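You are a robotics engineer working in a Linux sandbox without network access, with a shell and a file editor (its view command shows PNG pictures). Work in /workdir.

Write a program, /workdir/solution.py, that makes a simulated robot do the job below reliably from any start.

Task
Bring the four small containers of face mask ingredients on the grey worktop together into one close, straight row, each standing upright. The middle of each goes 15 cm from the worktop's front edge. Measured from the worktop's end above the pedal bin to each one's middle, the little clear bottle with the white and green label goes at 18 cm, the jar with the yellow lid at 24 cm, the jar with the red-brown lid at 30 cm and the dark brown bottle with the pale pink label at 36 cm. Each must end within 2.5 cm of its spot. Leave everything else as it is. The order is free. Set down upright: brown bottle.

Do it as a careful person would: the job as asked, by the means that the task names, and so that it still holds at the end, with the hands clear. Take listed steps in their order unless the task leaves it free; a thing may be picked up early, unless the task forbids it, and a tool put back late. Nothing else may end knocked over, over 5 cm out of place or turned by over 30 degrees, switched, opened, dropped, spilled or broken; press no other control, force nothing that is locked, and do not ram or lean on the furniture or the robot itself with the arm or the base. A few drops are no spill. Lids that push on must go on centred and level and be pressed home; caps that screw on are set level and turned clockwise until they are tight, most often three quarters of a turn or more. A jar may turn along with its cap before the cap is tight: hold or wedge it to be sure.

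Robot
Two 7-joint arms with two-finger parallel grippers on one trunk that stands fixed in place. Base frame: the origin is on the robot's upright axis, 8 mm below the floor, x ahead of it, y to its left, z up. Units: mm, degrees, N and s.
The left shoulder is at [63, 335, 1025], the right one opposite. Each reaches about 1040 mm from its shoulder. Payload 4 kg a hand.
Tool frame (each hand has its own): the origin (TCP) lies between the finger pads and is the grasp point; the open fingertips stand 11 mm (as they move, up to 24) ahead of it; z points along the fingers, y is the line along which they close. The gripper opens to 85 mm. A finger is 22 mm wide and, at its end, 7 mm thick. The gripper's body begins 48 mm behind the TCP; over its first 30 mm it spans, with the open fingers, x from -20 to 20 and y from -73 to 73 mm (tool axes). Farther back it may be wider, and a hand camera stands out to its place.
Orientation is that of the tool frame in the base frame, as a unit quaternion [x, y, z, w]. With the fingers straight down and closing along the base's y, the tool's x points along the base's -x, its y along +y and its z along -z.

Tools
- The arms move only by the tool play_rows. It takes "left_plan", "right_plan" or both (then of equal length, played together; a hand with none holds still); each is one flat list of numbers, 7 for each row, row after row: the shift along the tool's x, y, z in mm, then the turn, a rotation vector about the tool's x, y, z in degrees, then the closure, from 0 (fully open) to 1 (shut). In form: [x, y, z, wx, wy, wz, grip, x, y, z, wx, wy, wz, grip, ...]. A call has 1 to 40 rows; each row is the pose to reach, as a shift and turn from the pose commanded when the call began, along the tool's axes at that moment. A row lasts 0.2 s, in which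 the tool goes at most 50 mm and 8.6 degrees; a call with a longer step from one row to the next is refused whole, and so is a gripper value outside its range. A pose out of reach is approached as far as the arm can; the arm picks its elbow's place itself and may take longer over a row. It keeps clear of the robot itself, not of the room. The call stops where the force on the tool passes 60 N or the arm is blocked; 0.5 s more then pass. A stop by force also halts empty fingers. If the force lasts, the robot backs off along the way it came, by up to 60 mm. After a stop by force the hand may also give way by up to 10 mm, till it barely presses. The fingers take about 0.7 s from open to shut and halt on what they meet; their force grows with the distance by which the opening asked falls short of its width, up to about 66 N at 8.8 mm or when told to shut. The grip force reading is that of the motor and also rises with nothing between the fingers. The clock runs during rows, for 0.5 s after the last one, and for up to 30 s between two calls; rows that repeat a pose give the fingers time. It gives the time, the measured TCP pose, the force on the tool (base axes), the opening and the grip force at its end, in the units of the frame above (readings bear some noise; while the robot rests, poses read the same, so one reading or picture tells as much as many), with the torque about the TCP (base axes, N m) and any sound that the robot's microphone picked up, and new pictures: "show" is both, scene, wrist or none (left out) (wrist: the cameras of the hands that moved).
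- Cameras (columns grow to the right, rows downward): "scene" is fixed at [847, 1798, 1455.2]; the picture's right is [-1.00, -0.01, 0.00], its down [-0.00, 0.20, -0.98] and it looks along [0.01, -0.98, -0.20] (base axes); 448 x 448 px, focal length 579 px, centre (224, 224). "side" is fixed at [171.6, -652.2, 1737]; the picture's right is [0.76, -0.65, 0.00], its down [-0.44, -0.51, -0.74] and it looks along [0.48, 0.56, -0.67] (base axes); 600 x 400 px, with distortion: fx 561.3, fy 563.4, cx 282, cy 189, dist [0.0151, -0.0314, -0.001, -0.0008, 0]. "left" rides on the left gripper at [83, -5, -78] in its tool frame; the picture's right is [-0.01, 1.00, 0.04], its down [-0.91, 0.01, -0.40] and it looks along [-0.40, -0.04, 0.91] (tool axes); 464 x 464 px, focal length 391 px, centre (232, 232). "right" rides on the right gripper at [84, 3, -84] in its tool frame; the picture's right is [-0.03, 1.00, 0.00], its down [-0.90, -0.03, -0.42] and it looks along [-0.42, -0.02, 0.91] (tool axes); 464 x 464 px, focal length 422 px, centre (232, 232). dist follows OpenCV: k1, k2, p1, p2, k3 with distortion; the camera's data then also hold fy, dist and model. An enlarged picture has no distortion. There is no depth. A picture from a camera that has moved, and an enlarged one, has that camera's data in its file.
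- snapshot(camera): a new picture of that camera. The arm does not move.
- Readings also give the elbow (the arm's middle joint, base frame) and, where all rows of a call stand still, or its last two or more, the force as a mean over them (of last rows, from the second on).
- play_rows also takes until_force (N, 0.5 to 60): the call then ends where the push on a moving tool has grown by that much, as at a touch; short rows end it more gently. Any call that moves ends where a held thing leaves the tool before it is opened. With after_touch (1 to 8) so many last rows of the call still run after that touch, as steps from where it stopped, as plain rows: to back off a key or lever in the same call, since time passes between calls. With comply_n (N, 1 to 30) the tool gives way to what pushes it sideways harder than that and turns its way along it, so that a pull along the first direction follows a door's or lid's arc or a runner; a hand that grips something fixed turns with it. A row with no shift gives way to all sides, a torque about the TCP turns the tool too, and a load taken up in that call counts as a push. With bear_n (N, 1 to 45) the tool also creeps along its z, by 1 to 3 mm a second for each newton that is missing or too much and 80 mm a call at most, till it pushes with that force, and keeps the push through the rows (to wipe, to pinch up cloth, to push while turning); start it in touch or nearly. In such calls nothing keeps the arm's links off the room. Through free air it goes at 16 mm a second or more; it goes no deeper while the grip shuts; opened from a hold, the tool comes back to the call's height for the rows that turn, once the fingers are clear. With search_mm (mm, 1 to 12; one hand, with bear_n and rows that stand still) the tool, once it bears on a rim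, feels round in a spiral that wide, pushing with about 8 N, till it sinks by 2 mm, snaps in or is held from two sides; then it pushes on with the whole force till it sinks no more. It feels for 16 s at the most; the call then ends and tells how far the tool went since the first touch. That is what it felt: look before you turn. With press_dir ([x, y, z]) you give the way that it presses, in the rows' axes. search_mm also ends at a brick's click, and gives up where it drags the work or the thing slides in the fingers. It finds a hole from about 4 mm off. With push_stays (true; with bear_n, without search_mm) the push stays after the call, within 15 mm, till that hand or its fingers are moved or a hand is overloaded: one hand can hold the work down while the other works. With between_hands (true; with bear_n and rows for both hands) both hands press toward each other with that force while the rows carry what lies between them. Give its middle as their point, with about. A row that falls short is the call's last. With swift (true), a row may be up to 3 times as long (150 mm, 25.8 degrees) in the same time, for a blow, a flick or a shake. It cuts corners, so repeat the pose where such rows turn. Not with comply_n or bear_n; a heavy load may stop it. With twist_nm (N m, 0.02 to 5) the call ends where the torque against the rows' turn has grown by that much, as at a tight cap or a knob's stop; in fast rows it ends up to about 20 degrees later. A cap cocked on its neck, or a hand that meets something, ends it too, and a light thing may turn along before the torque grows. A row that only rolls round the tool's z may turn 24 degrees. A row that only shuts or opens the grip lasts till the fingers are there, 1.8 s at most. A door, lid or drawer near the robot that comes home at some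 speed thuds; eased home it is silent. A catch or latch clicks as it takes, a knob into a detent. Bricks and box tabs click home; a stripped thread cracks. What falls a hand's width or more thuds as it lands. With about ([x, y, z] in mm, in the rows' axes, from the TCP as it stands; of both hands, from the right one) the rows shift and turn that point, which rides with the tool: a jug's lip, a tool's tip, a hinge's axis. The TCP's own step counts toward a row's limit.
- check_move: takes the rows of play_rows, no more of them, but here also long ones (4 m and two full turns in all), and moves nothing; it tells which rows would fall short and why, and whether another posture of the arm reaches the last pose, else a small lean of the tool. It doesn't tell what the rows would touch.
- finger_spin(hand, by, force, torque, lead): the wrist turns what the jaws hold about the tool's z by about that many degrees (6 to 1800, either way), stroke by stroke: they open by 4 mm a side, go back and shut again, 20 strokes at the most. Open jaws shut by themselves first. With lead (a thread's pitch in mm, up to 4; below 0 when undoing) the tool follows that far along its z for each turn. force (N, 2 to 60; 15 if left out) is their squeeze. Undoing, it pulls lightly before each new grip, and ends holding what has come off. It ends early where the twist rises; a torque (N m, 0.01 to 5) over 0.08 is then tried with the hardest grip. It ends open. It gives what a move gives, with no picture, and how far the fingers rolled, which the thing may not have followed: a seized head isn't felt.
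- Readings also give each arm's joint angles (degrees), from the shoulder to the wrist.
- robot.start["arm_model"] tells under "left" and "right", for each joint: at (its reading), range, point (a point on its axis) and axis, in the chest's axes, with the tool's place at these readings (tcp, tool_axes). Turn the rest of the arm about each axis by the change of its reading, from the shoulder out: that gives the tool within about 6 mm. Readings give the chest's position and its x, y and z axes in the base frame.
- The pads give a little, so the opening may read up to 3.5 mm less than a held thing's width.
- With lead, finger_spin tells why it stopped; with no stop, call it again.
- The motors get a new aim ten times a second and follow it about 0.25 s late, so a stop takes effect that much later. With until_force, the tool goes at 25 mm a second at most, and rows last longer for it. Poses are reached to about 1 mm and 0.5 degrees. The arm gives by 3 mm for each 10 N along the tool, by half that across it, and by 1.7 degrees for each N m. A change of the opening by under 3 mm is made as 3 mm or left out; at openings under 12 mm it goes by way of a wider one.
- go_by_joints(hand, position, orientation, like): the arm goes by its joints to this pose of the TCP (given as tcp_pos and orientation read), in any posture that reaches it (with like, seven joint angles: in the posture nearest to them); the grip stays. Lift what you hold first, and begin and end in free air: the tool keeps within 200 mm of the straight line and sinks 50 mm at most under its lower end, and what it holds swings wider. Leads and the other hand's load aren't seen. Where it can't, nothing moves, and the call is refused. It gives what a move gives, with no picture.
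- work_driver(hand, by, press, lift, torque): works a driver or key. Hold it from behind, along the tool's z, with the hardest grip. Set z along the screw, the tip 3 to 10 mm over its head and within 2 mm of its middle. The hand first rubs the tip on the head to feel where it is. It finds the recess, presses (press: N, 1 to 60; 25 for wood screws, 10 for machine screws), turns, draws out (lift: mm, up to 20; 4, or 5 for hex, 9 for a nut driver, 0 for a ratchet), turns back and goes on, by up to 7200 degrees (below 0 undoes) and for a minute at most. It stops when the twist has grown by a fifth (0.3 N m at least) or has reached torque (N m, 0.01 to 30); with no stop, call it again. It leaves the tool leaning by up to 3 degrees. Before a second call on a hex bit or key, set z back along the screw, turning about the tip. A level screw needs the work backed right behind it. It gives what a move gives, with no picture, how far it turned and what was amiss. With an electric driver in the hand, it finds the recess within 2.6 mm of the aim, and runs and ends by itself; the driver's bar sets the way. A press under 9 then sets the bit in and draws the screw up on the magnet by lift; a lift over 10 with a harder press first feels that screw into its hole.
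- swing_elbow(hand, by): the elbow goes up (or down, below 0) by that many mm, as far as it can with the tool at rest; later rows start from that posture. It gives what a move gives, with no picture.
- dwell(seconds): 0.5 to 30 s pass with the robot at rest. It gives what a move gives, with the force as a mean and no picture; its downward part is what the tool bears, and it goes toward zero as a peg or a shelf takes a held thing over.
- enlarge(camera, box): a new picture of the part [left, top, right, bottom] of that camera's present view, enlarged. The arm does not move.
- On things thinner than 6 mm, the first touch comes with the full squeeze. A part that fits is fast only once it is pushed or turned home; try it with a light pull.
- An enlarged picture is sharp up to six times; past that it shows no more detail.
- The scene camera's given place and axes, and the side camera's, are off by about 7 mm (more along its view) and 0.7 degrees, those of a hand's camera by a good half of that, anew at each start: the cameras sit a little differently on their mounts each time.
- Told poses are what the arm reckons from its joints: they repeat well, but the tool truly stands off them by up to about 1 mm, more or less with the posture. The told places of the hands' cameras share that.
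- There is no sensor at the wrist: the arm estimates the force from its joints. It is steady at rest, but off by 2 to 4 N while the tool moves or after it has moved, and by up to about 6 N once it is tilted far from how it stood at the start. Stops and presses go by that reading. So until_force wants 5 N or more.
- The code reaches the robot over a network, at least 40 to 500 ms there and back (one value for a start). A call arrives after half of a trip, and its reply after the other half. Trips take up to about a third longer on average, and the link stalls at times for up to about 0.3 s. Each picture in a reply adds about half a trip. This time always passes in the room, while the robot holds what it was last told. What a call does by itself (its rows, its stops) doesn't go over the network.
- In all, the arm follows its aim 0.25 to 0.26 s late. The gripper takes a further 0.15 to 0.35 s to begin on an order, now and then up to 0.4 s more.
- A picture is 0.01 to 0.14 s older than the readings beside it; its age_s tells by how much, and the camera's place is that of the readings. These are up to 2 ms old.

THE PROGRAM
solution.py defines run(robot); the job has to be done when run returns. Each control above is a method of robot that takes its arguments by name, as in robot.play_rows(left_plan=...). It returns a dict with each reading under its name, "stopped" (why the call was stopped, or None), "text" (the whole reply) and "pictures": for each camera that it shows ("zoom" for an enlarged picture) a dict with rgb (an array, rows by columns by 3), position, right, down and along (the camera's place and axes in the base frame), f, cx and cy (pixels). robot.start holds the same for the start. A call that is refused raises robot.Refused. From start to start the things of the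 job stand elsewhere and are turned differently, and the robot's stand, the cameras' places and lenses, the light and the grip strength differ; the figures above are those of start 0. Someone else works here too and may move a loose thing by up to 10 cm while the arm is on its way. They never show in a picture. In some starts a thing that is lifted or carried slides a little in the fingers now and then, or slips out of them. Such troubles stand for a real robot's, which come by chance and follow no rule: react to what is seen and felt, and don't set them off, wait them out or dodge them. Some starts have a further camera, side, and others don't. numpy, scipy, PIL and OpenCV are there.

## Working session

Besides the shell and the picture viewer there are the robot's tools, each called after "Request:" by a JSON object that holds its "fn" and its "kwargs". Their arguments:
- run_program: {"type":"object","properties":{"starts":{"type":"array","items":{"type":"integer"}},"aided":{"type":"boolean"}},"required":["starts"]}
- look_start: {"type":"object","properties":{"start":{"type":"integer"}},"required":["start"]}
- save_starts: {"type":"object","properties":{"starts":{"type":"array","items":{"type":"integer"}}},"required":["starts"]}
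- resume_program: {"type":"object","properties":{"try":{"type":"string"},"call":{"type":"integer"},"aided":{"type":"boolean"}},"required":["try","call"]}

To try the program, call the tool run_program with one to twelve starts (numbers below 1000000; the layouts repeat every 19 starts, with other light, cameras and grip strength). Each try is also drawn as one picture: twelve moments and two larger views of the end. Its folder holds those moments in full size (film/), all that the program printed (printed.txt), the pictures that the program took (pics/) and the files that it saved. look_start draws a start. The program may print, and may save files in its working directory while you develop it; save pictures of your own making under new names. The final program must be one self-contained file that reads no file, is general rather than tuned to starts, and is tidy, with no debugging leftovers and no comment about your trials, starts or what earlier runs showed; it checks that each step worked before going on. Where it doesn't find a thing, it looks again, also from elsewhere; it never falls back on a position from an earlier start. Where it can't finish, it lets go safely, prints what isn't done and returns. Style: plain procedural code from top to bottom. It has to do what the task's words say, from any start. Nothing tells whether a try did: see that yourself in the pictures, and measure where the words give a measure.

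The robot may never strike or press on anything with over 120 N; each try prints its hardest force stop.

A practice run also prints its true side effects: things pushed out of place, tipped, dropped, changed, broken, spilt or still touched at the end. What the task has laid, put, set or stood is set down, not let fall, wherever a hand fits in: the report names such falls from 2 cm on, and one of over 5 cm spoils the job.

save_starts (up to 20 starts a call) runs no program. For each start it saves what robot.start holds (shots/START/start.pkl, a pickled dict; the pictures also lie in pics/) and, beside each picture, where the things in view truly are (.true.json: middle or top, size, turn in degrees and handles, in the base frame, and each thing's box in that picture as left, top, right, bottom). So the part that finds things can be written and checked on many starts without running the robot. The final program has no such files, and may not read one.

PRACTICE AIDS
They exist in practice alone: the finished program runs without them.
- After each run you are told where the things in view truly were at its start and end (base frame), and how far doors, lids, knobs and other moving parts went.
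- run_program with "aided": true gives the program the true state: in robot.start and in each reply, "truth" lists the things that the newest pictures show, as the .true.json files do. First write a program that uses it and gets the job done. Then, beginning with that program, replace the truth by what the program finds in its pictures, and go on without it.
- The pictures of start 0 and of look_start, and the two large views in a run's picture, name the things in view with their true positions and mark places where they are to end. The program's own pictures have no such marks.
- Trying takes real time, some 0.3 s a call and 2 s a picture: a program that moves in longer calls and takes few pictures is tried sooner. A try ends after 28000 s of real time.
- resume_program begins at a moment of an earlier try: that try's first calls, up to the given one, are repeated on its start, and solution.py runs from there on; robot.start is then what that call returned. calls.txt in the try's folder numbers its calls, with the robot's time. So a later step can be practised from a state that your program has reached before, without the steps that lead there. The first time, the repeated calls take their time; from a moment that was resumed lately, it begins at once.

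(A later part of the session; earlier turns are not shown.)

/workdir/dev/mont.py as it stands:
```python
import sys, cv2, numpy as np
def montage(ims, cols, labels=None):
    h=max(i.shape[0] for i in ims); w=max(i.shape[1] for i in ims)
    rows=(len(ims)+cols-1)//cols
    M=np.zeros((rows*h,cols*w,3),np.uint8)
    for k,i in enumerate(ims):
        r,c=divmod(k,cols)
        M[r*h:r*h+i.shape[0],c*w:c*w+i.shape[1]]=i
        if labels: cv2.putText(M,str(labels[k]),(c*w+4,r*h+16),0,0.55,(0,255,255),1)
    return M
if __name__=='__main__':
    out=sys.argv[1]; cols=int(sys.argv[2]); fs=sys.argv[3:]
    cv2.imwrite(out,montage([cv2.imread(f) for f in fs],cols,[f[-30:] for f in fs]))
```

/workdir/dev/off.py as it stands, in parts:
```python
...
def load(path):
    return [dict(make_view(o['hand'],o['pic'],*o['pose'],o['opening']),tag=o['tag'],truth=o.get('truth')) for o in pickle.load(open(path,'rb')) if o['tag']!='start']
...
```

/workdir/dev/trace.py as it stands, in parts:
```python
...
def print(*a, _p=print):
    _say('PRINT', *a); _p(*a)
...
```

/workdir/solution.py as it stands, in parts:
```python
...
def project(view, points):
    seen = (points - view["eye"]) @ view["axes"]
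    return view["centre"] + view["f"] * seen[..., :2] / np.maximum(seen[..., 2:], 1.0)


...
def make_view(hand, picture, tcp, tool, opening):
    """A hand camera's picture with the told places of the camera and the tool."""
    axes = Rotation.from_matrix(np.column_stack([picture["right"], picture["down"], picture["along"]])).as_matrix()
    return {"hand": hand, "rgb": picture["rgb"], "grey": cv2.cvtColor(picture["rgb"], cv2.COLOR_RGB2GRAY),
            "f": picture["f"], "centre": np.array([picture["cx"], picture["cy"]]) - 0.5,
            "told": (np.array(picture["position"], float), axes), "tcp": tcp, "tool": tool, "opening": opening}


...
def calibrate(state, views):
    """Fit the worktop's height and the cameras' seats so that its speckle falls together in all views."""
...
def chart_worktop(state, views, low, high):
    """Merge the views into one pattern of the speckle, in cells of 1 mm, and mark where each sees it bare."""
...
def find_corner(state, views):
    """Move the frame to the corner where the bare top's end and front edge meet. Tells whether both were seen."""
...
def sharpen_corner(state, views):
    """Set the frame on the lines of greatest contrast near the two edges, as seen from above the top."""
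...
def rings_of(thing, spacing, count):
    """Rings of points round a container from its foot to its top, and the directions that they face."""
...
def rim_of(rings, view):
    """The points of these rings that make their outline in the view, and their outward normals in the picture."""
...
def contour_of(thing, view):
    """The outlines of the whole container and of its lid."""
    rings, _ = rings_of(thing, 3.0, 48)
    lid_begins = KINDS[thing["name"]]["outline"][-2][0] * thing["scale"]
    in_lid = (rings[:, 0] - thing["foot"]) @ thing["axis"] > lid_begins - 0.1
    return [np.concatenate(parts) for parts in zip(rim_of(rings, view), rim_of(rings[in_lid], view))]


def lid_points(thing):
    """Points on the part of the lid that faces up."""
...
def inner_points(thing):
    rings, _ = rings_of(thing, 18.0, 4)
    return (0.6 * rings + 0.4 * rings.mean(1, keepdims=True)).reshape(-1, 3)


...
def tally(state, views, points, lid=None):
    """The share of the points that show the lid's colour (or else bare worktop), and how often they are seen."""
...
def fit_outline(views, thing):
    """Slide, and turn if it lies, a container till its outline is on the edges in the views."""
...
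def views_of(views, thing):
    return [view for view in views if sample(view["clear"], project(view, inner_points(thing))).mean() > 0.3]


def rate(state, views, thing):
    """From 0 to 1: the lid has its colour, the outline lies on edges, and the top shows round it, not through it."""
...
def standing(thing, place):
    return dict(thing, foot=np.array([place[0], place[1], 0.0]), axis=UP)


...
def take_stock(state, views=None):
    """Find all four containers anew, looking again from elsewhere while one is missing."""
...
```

View /workdir/runs/023_start377670/film.png

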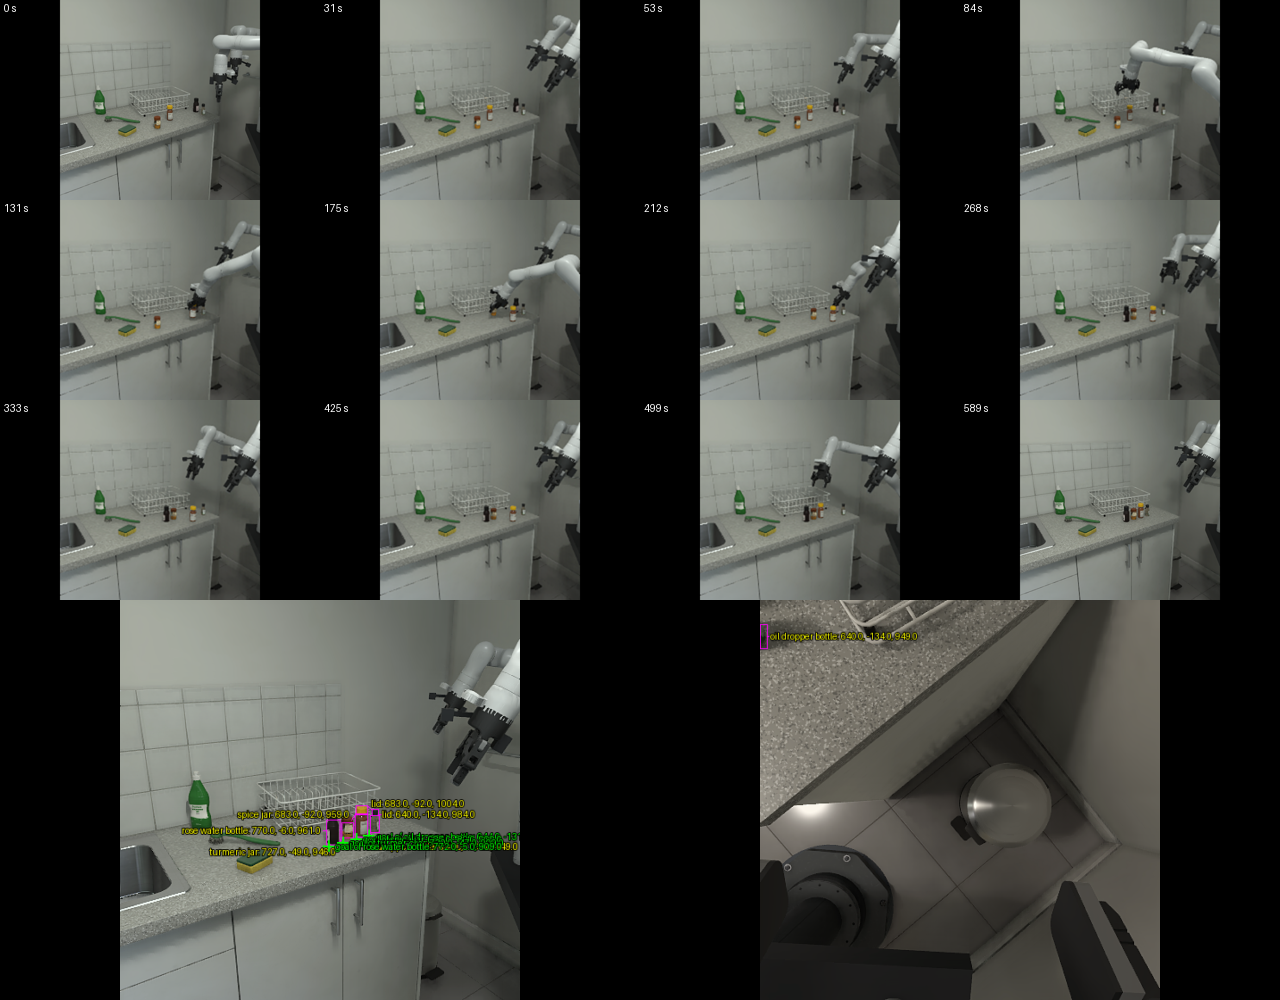

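View /workdir/runs/023_start84725/film.png

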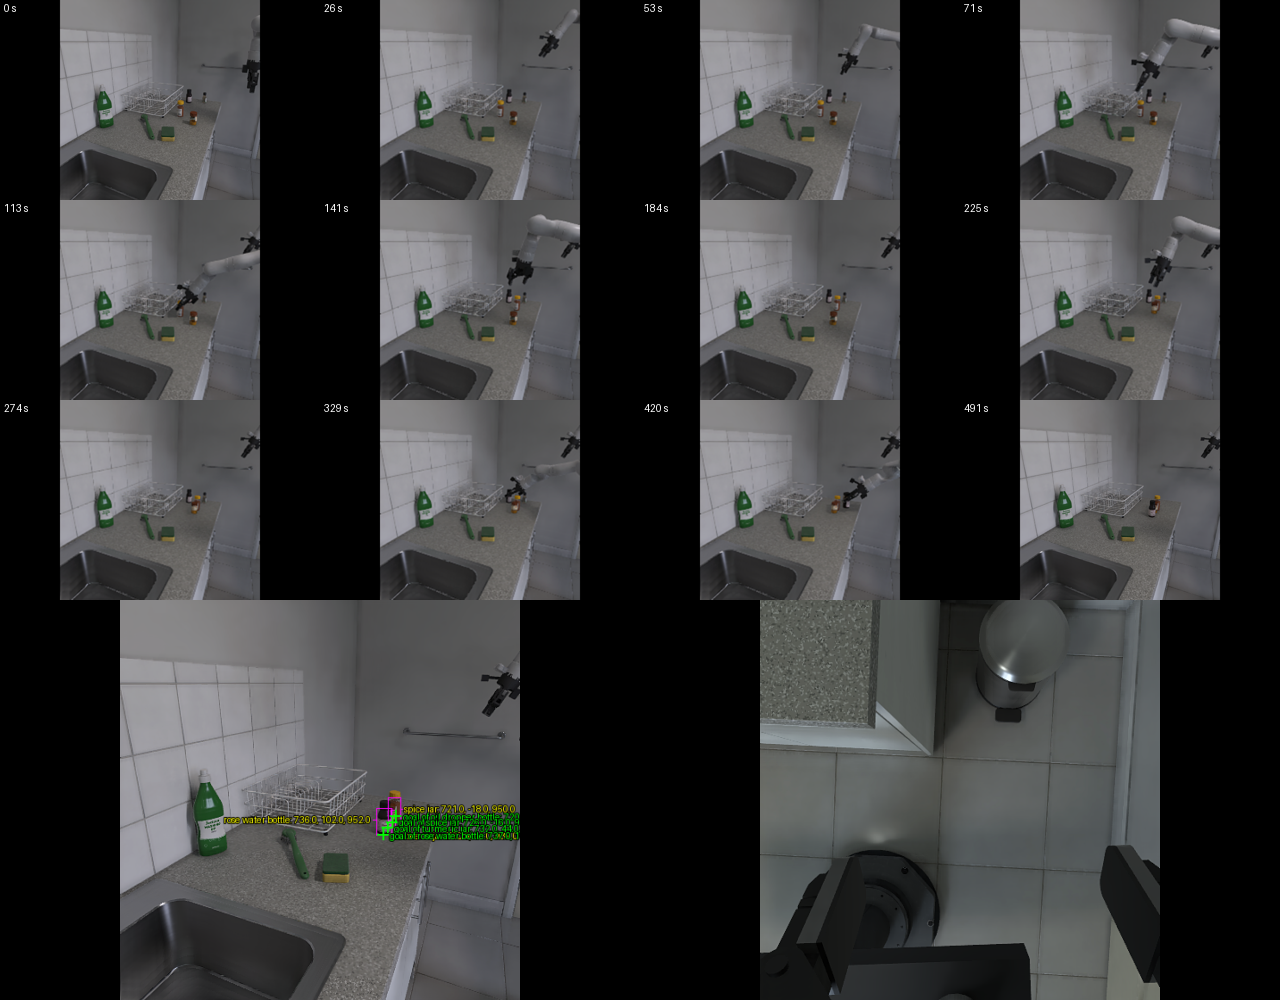

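View /workdir/runs/023_start743904/film.png

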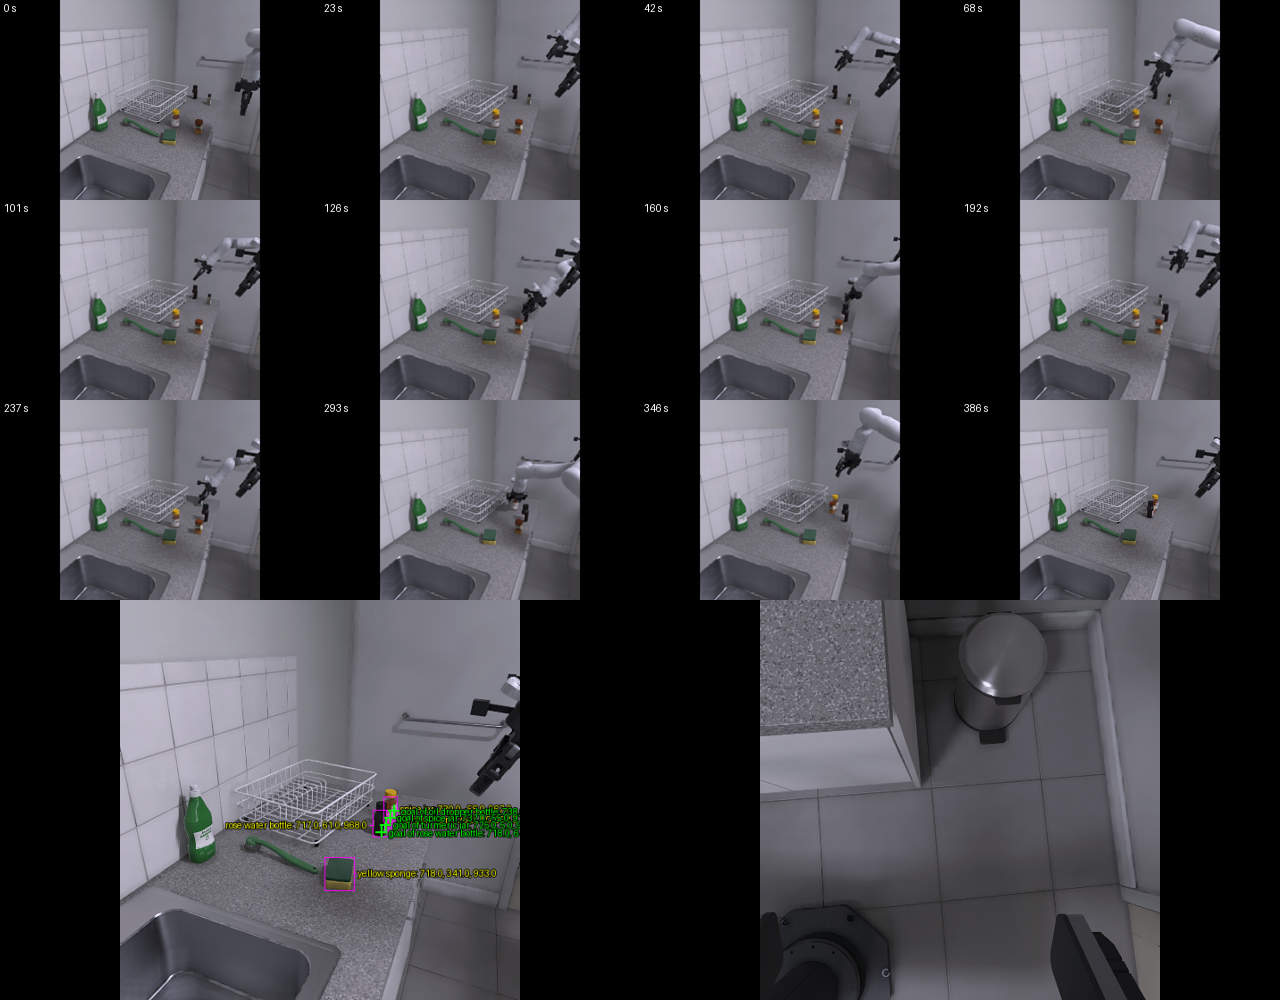

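```bash
cd /workdir && P=runs/023_start377670/pics; python3 dev/mont.py dev/o.png 3 $P/116_right.png $P/119_right.png $P/157_right.png $P/160_right.png $P/201_right.png $P/204_right.png; for n in 116 119 157 160; do python3 -c "
import json;d=json.load(open('$P/${n}_right.json'));print($n,d['position'],d['along'])"; done
```

```text
116 [621.0, -34.1, 1185.8] [0.0481, -0.0547, -0.9974]
119 [620.2, -34.3, 1084.3] [0.0569, -0.0526, -0.997]
157 [602.4, -44.1, 1190.9] [0.2094, -0.0688, -0.9755]
160 [602.6, -45.1, 1087.6] [0.2001, -0.0725, -0.9771]
```

View /workdir/dev/o.png

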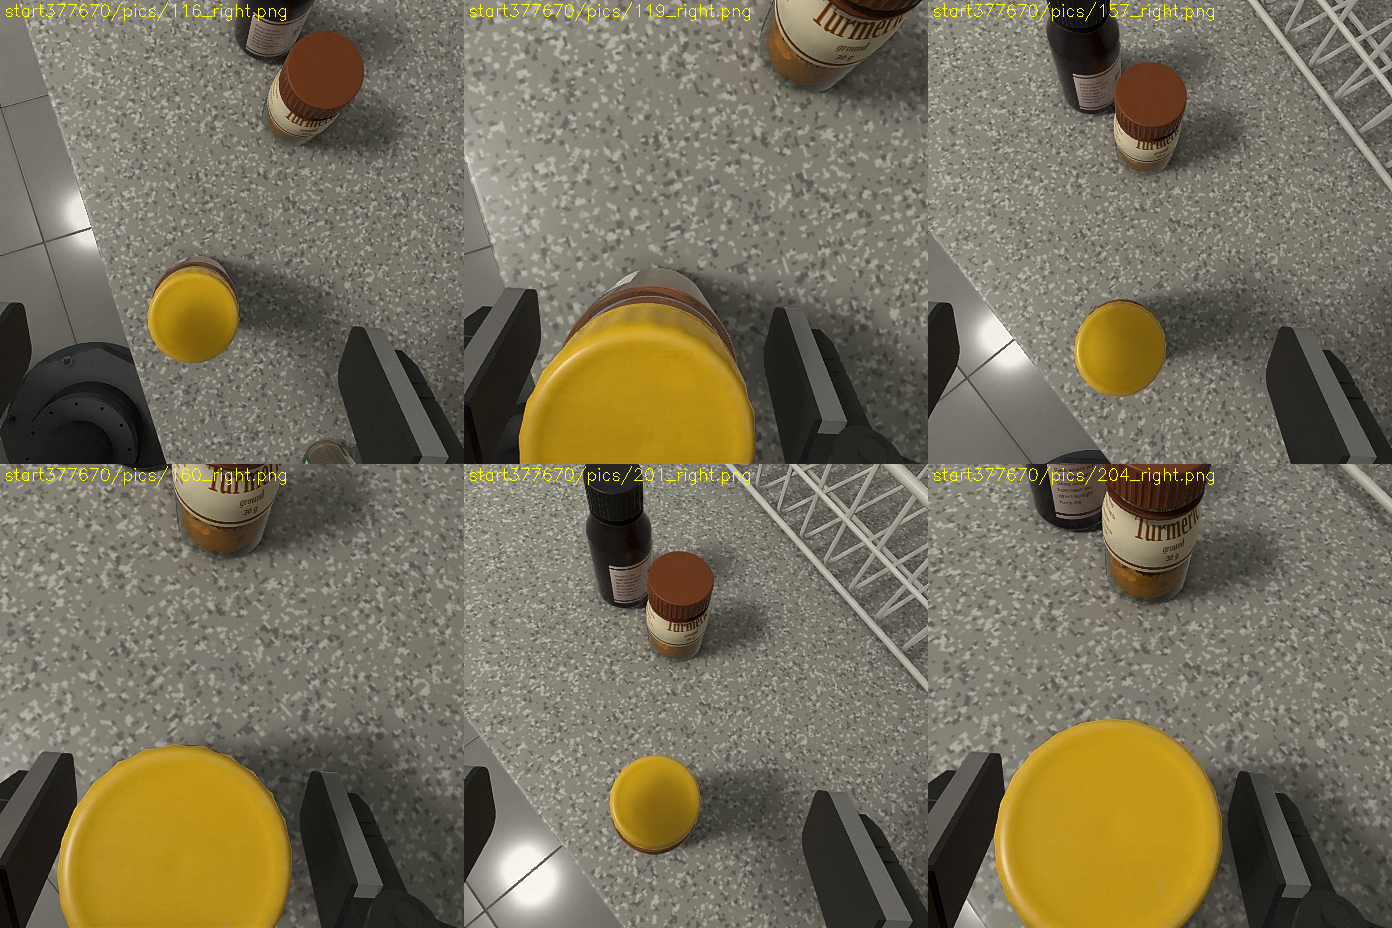

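```bash
cd /workdir && cat runs/023_start377670/pics/119_right.json; echo; cat runs/023_start377670/pics/000_right.json; echo; cat > dev/replay.py <<'EOF'
import sys, glob, json, numpy as np, cv2
sys.path.insert(0,'/workdir')
import solution as S
from scipy.spatial.transform import Rotation
P='runs/023_start377670/pics'
def pic(n):
    f=glob.glob(f'{P}/{n:03d}_[lr]*.json')[0]; d=json.load(open(f)); d['rgb']=cv2.imread(f[:-4]+'png')[...,::-1].copy(); return f.split('_')[-1][:-5], d
import pickle
st0=pickle.load(open('shots/377670/start.pkl','rb'))
mount={}
for h in S.HANDS:
    p=st0['pictures'][h]; T=Rotation.from_quat(st0[h+'_orientation']).as_matrix(); A=np.column_stack([p['right'],p['down'],p['along']])
    mount[h]=((np.array(p['position'])-st0[h+'_tcp_pos'])@T, T.T@A)
def view(n, opening=85):
    h,d=pic(n); A=np.column_stack([d['right'],d['down'],d['along']]); T=A@mount[h][1].T
    return S.make_view(h,d,np.array(d['position'])-T@mount[h][0],T,opening)
state={"origin":np.zeros(3),"axes":np.eye(3),"mount":{h:np.zeros(6) for h in S.HANDS}}
views=[view(n) for n in (7,10,12,15,17)]
S.calibrate(state,views); S.chart_worktop(state,views,(250,-600),(1100,450)); S.find_corner(state,views)
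close=[view(n) for n in (20,22,25,27,30,32,35,37,41,44,46,49,51)]
S.calibrate(state,views+close); S.chart_worktop(state,close,*S.CHART); S.find_corner(state,close); S.sharpen_corner(state,close)
S.take_stock(state,close)
print({k:(v['foot'].round(1),v['scale']) for k,v in state['things'].items()}, state['mount'])
def glance(n,o=85):
    S.photograph=lambda s,h: view(n,o); return S.glance(state,None)
y=S.standing(state['things']['jar with the yellow lid'],(55,210))
for n,o in ((71,85),(116,85),(119,65),(157,85),(160,65)):
    v=glance(n,o); near=S.views_of([v],y); fit=S.fit_outline([v],y)
    pts,nrm=S.rim_of(S.rings_of(fit,3.0,48)[0],v)
    print(n,len(near),(fit['foot']-y['foot']).round(1),'edges',round(fit['edges'],2),'rate',round(S.rate(state,[v],fit),2),'colour',S.tally(state,[v],S.lid_points(fit),'yellow'),'through',S.tally(state,[v],S.inner_points(fit)),'around',S.tally(state,[v],pts+7*nrm@v['axes'][:,:2].T))
    if n in (71,116): y=dict(y,foot=(y['foot']+fit['foot'])/2)
    if n==119:
        im=v['rgb'][...,::-1].copy()
        for p in S.project(v,S.contour_of(fit,v)[0]): cv2.circle(im,tuple(int(a) for a in p),2,(0,0,255),-1)
        for p in S.project(v,S.contour_of(y,v)[0]): cv2.circle(im,tuple(int(a) for a in p),1,(255,0,0),-1)
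        im[v['shown']==0]//=2; cv2.imwrite('dev/o.png',im)
EOF
```

```text
{"position": [620.2, -34.3, 1084.3], "right": [0.4551, -0.8875, 0.0728], "down": [-0.8886, -0.4579, -0.0265], "along": [0.0569, -0.0526, -0.997], "f": 399.2, "cx": 232.0, "cy": 232.0, "age_s": 0.032}
{"position": [256.4, -172.7, 1257.6], "right": [-0.1106, 0.9937, 0.0175], "down": [0.8744, 0.089, 0.4769], "along": [0.4723, 0.0681, -0.8788], "f": 399.2, "cx": 232.0, "cy": 232.0, "age_s": 0.052}
```

Request:
{"fn": "save_starts", "kwargs": {"starts": [377670]}}

```text
shots/377670: start.pkl, pics/000_scene.true.json, pics/000_right.true.json, pics/000_left.true.json, pics/000_side.true.json
```

```bash
cd /workdir && python3 dev/replay.py
```

```text
{'jar with the yellow lid': (array([157.5, 328. ,   0. ]), np.float64(1.0)), 'jar with the red-brown lid': (array([ 90.5, 470. ,   0. ]), np.float64(1.0)), 'brown bottle': (array([177.5,  70. ,   0. ]), np.float64(1.0)), 'clear bottle': (array([100.5,  70. ,   0. ]), np.float64(1.0))} {'right': array([-8.36877531e-03,  1.07444500e+00,  8.90129245e+00, -9.90029989e-02,
       -1.20137834e-01,  2.07632469e-01]), 'left': array([-2.29772768, -4.18023053, -0.53930885,  0.35415619,  0.0401588 ,
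       -0.0876825 ])}
71 1 [-1. -1.  0.] edges 0.78 rate 0.97 colour (np.float32(0.99999905), np.float32(1.0)) through (np.float32(0.0), np.float32(1.0)) around (np.float32(0.93939304), np.float32(1.0))
116 1 [-0.5 -0.5  0. ] edges 0.76 rate 0.98 colour (np.float32(0.99999905), np.float32(1.0)) through (np.float32(0.0), np.float32(1.0)) around (np.float32(0.95652086), np.float32(1.0))
119 1 [-3. -7.  0.] edges 0.72 rate 0.5 colour (np.float32(0.99999756), np.float32(0.41666666)) through (np.float32(0.0), np.float32(0.84090906)) around (np.float32(0.34615278), np.float32(0.33766234))
157 1 [0. 0. 0.] edges 0.84 rate 1.0 colour (np.float32(0.99999905), np.float32(1.0)) through (np.float32(0.0), np.float32(1.0)) around (np.float32(0.99999905), np.float32(1.0))
160 1 [-0.5 -0.5  0. ] edges 0.81 rate 0.91 colour (np.float32(0.9999986), np.float32(0.75)) through (np.float32(0.0), np.float32(1.0)) around (np.float32(0.99999684), np.float32(0.3207547))
```

View /workdir/dev/o.png

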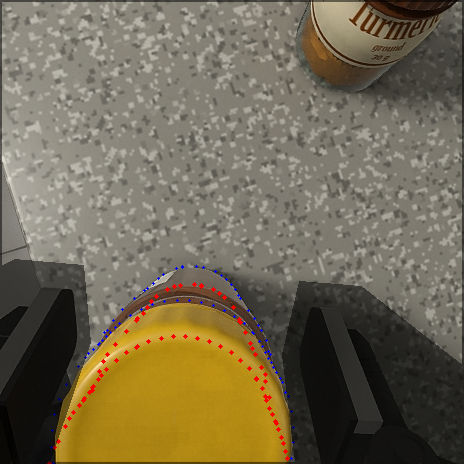

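```bash
cd /workdir && cmp solution.py runs/023_start84725/solution.py && cmp solution.py runs/022_start621942/solution.py && echo same; P=runs/023_start84725/pics; python3 dev/mont.py dev/o.png 8 $(ls $P/*.png | tail -32); python3 -c "
import cv2;i=cv2.imread('dev/o.png');cv2.imwrite('dev/o.png',cv2.resize(i,None,fx=.5,fy=.5,interpolation=cv2.INTER_AREA))"
```

```text
same
```

View /workdir/dev/o.png

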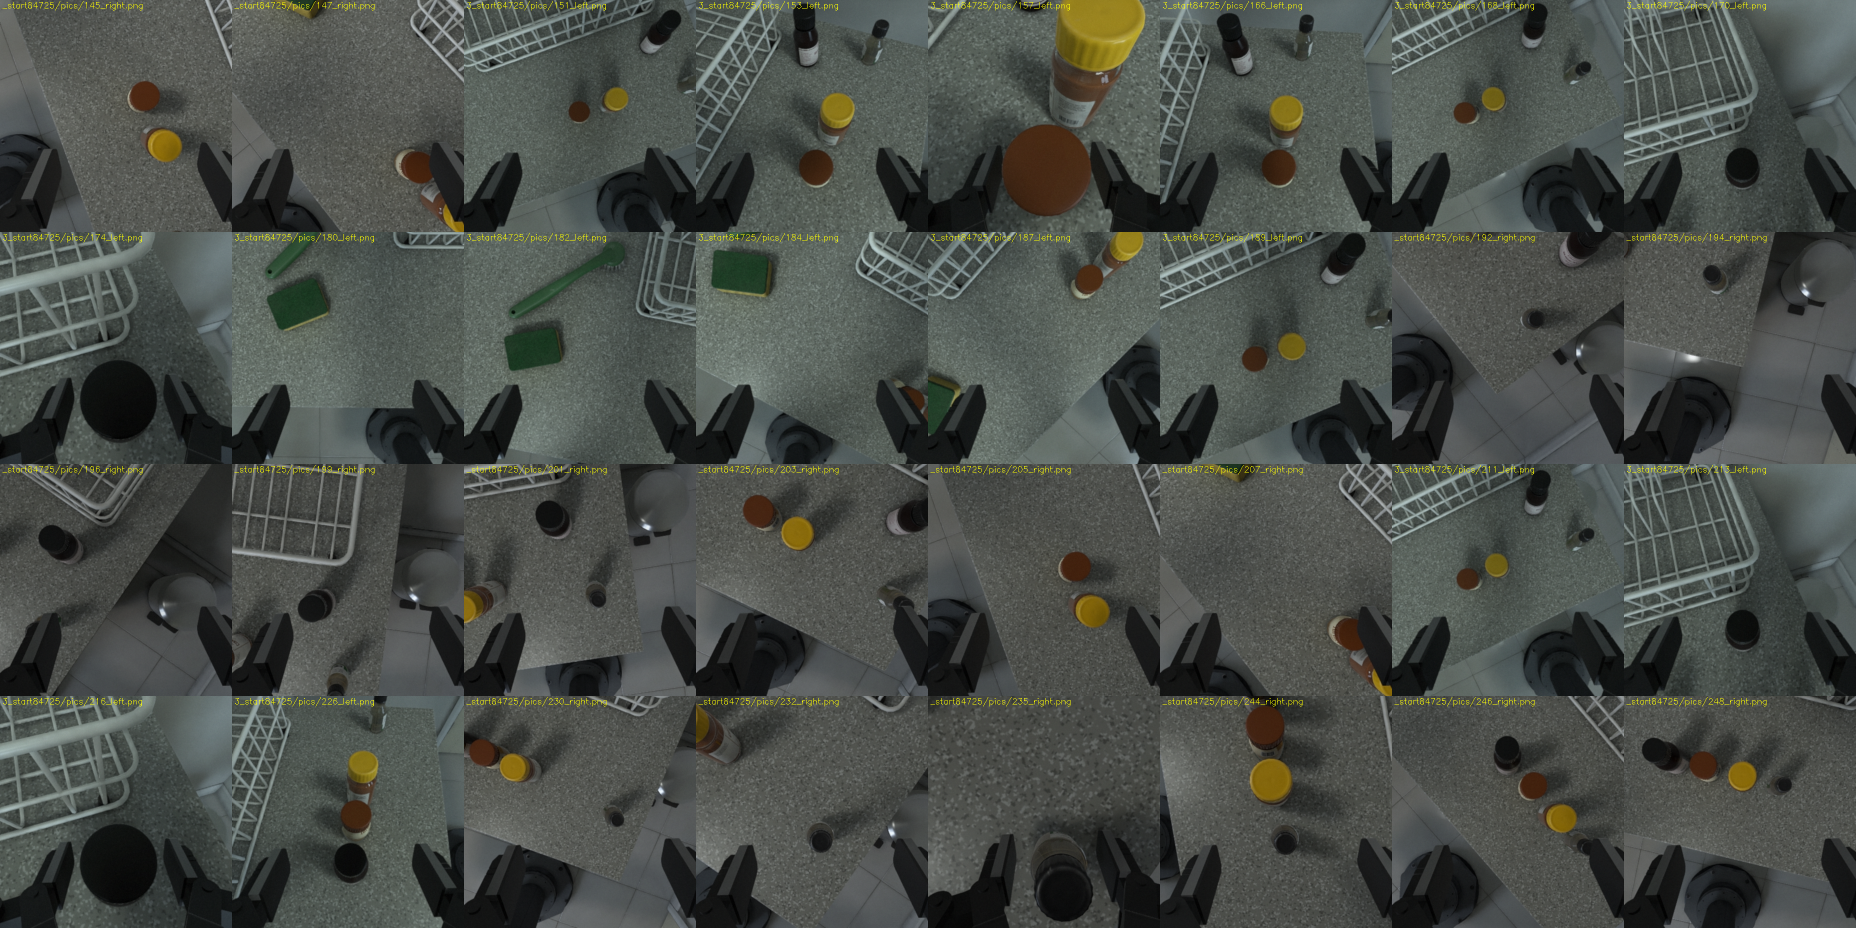

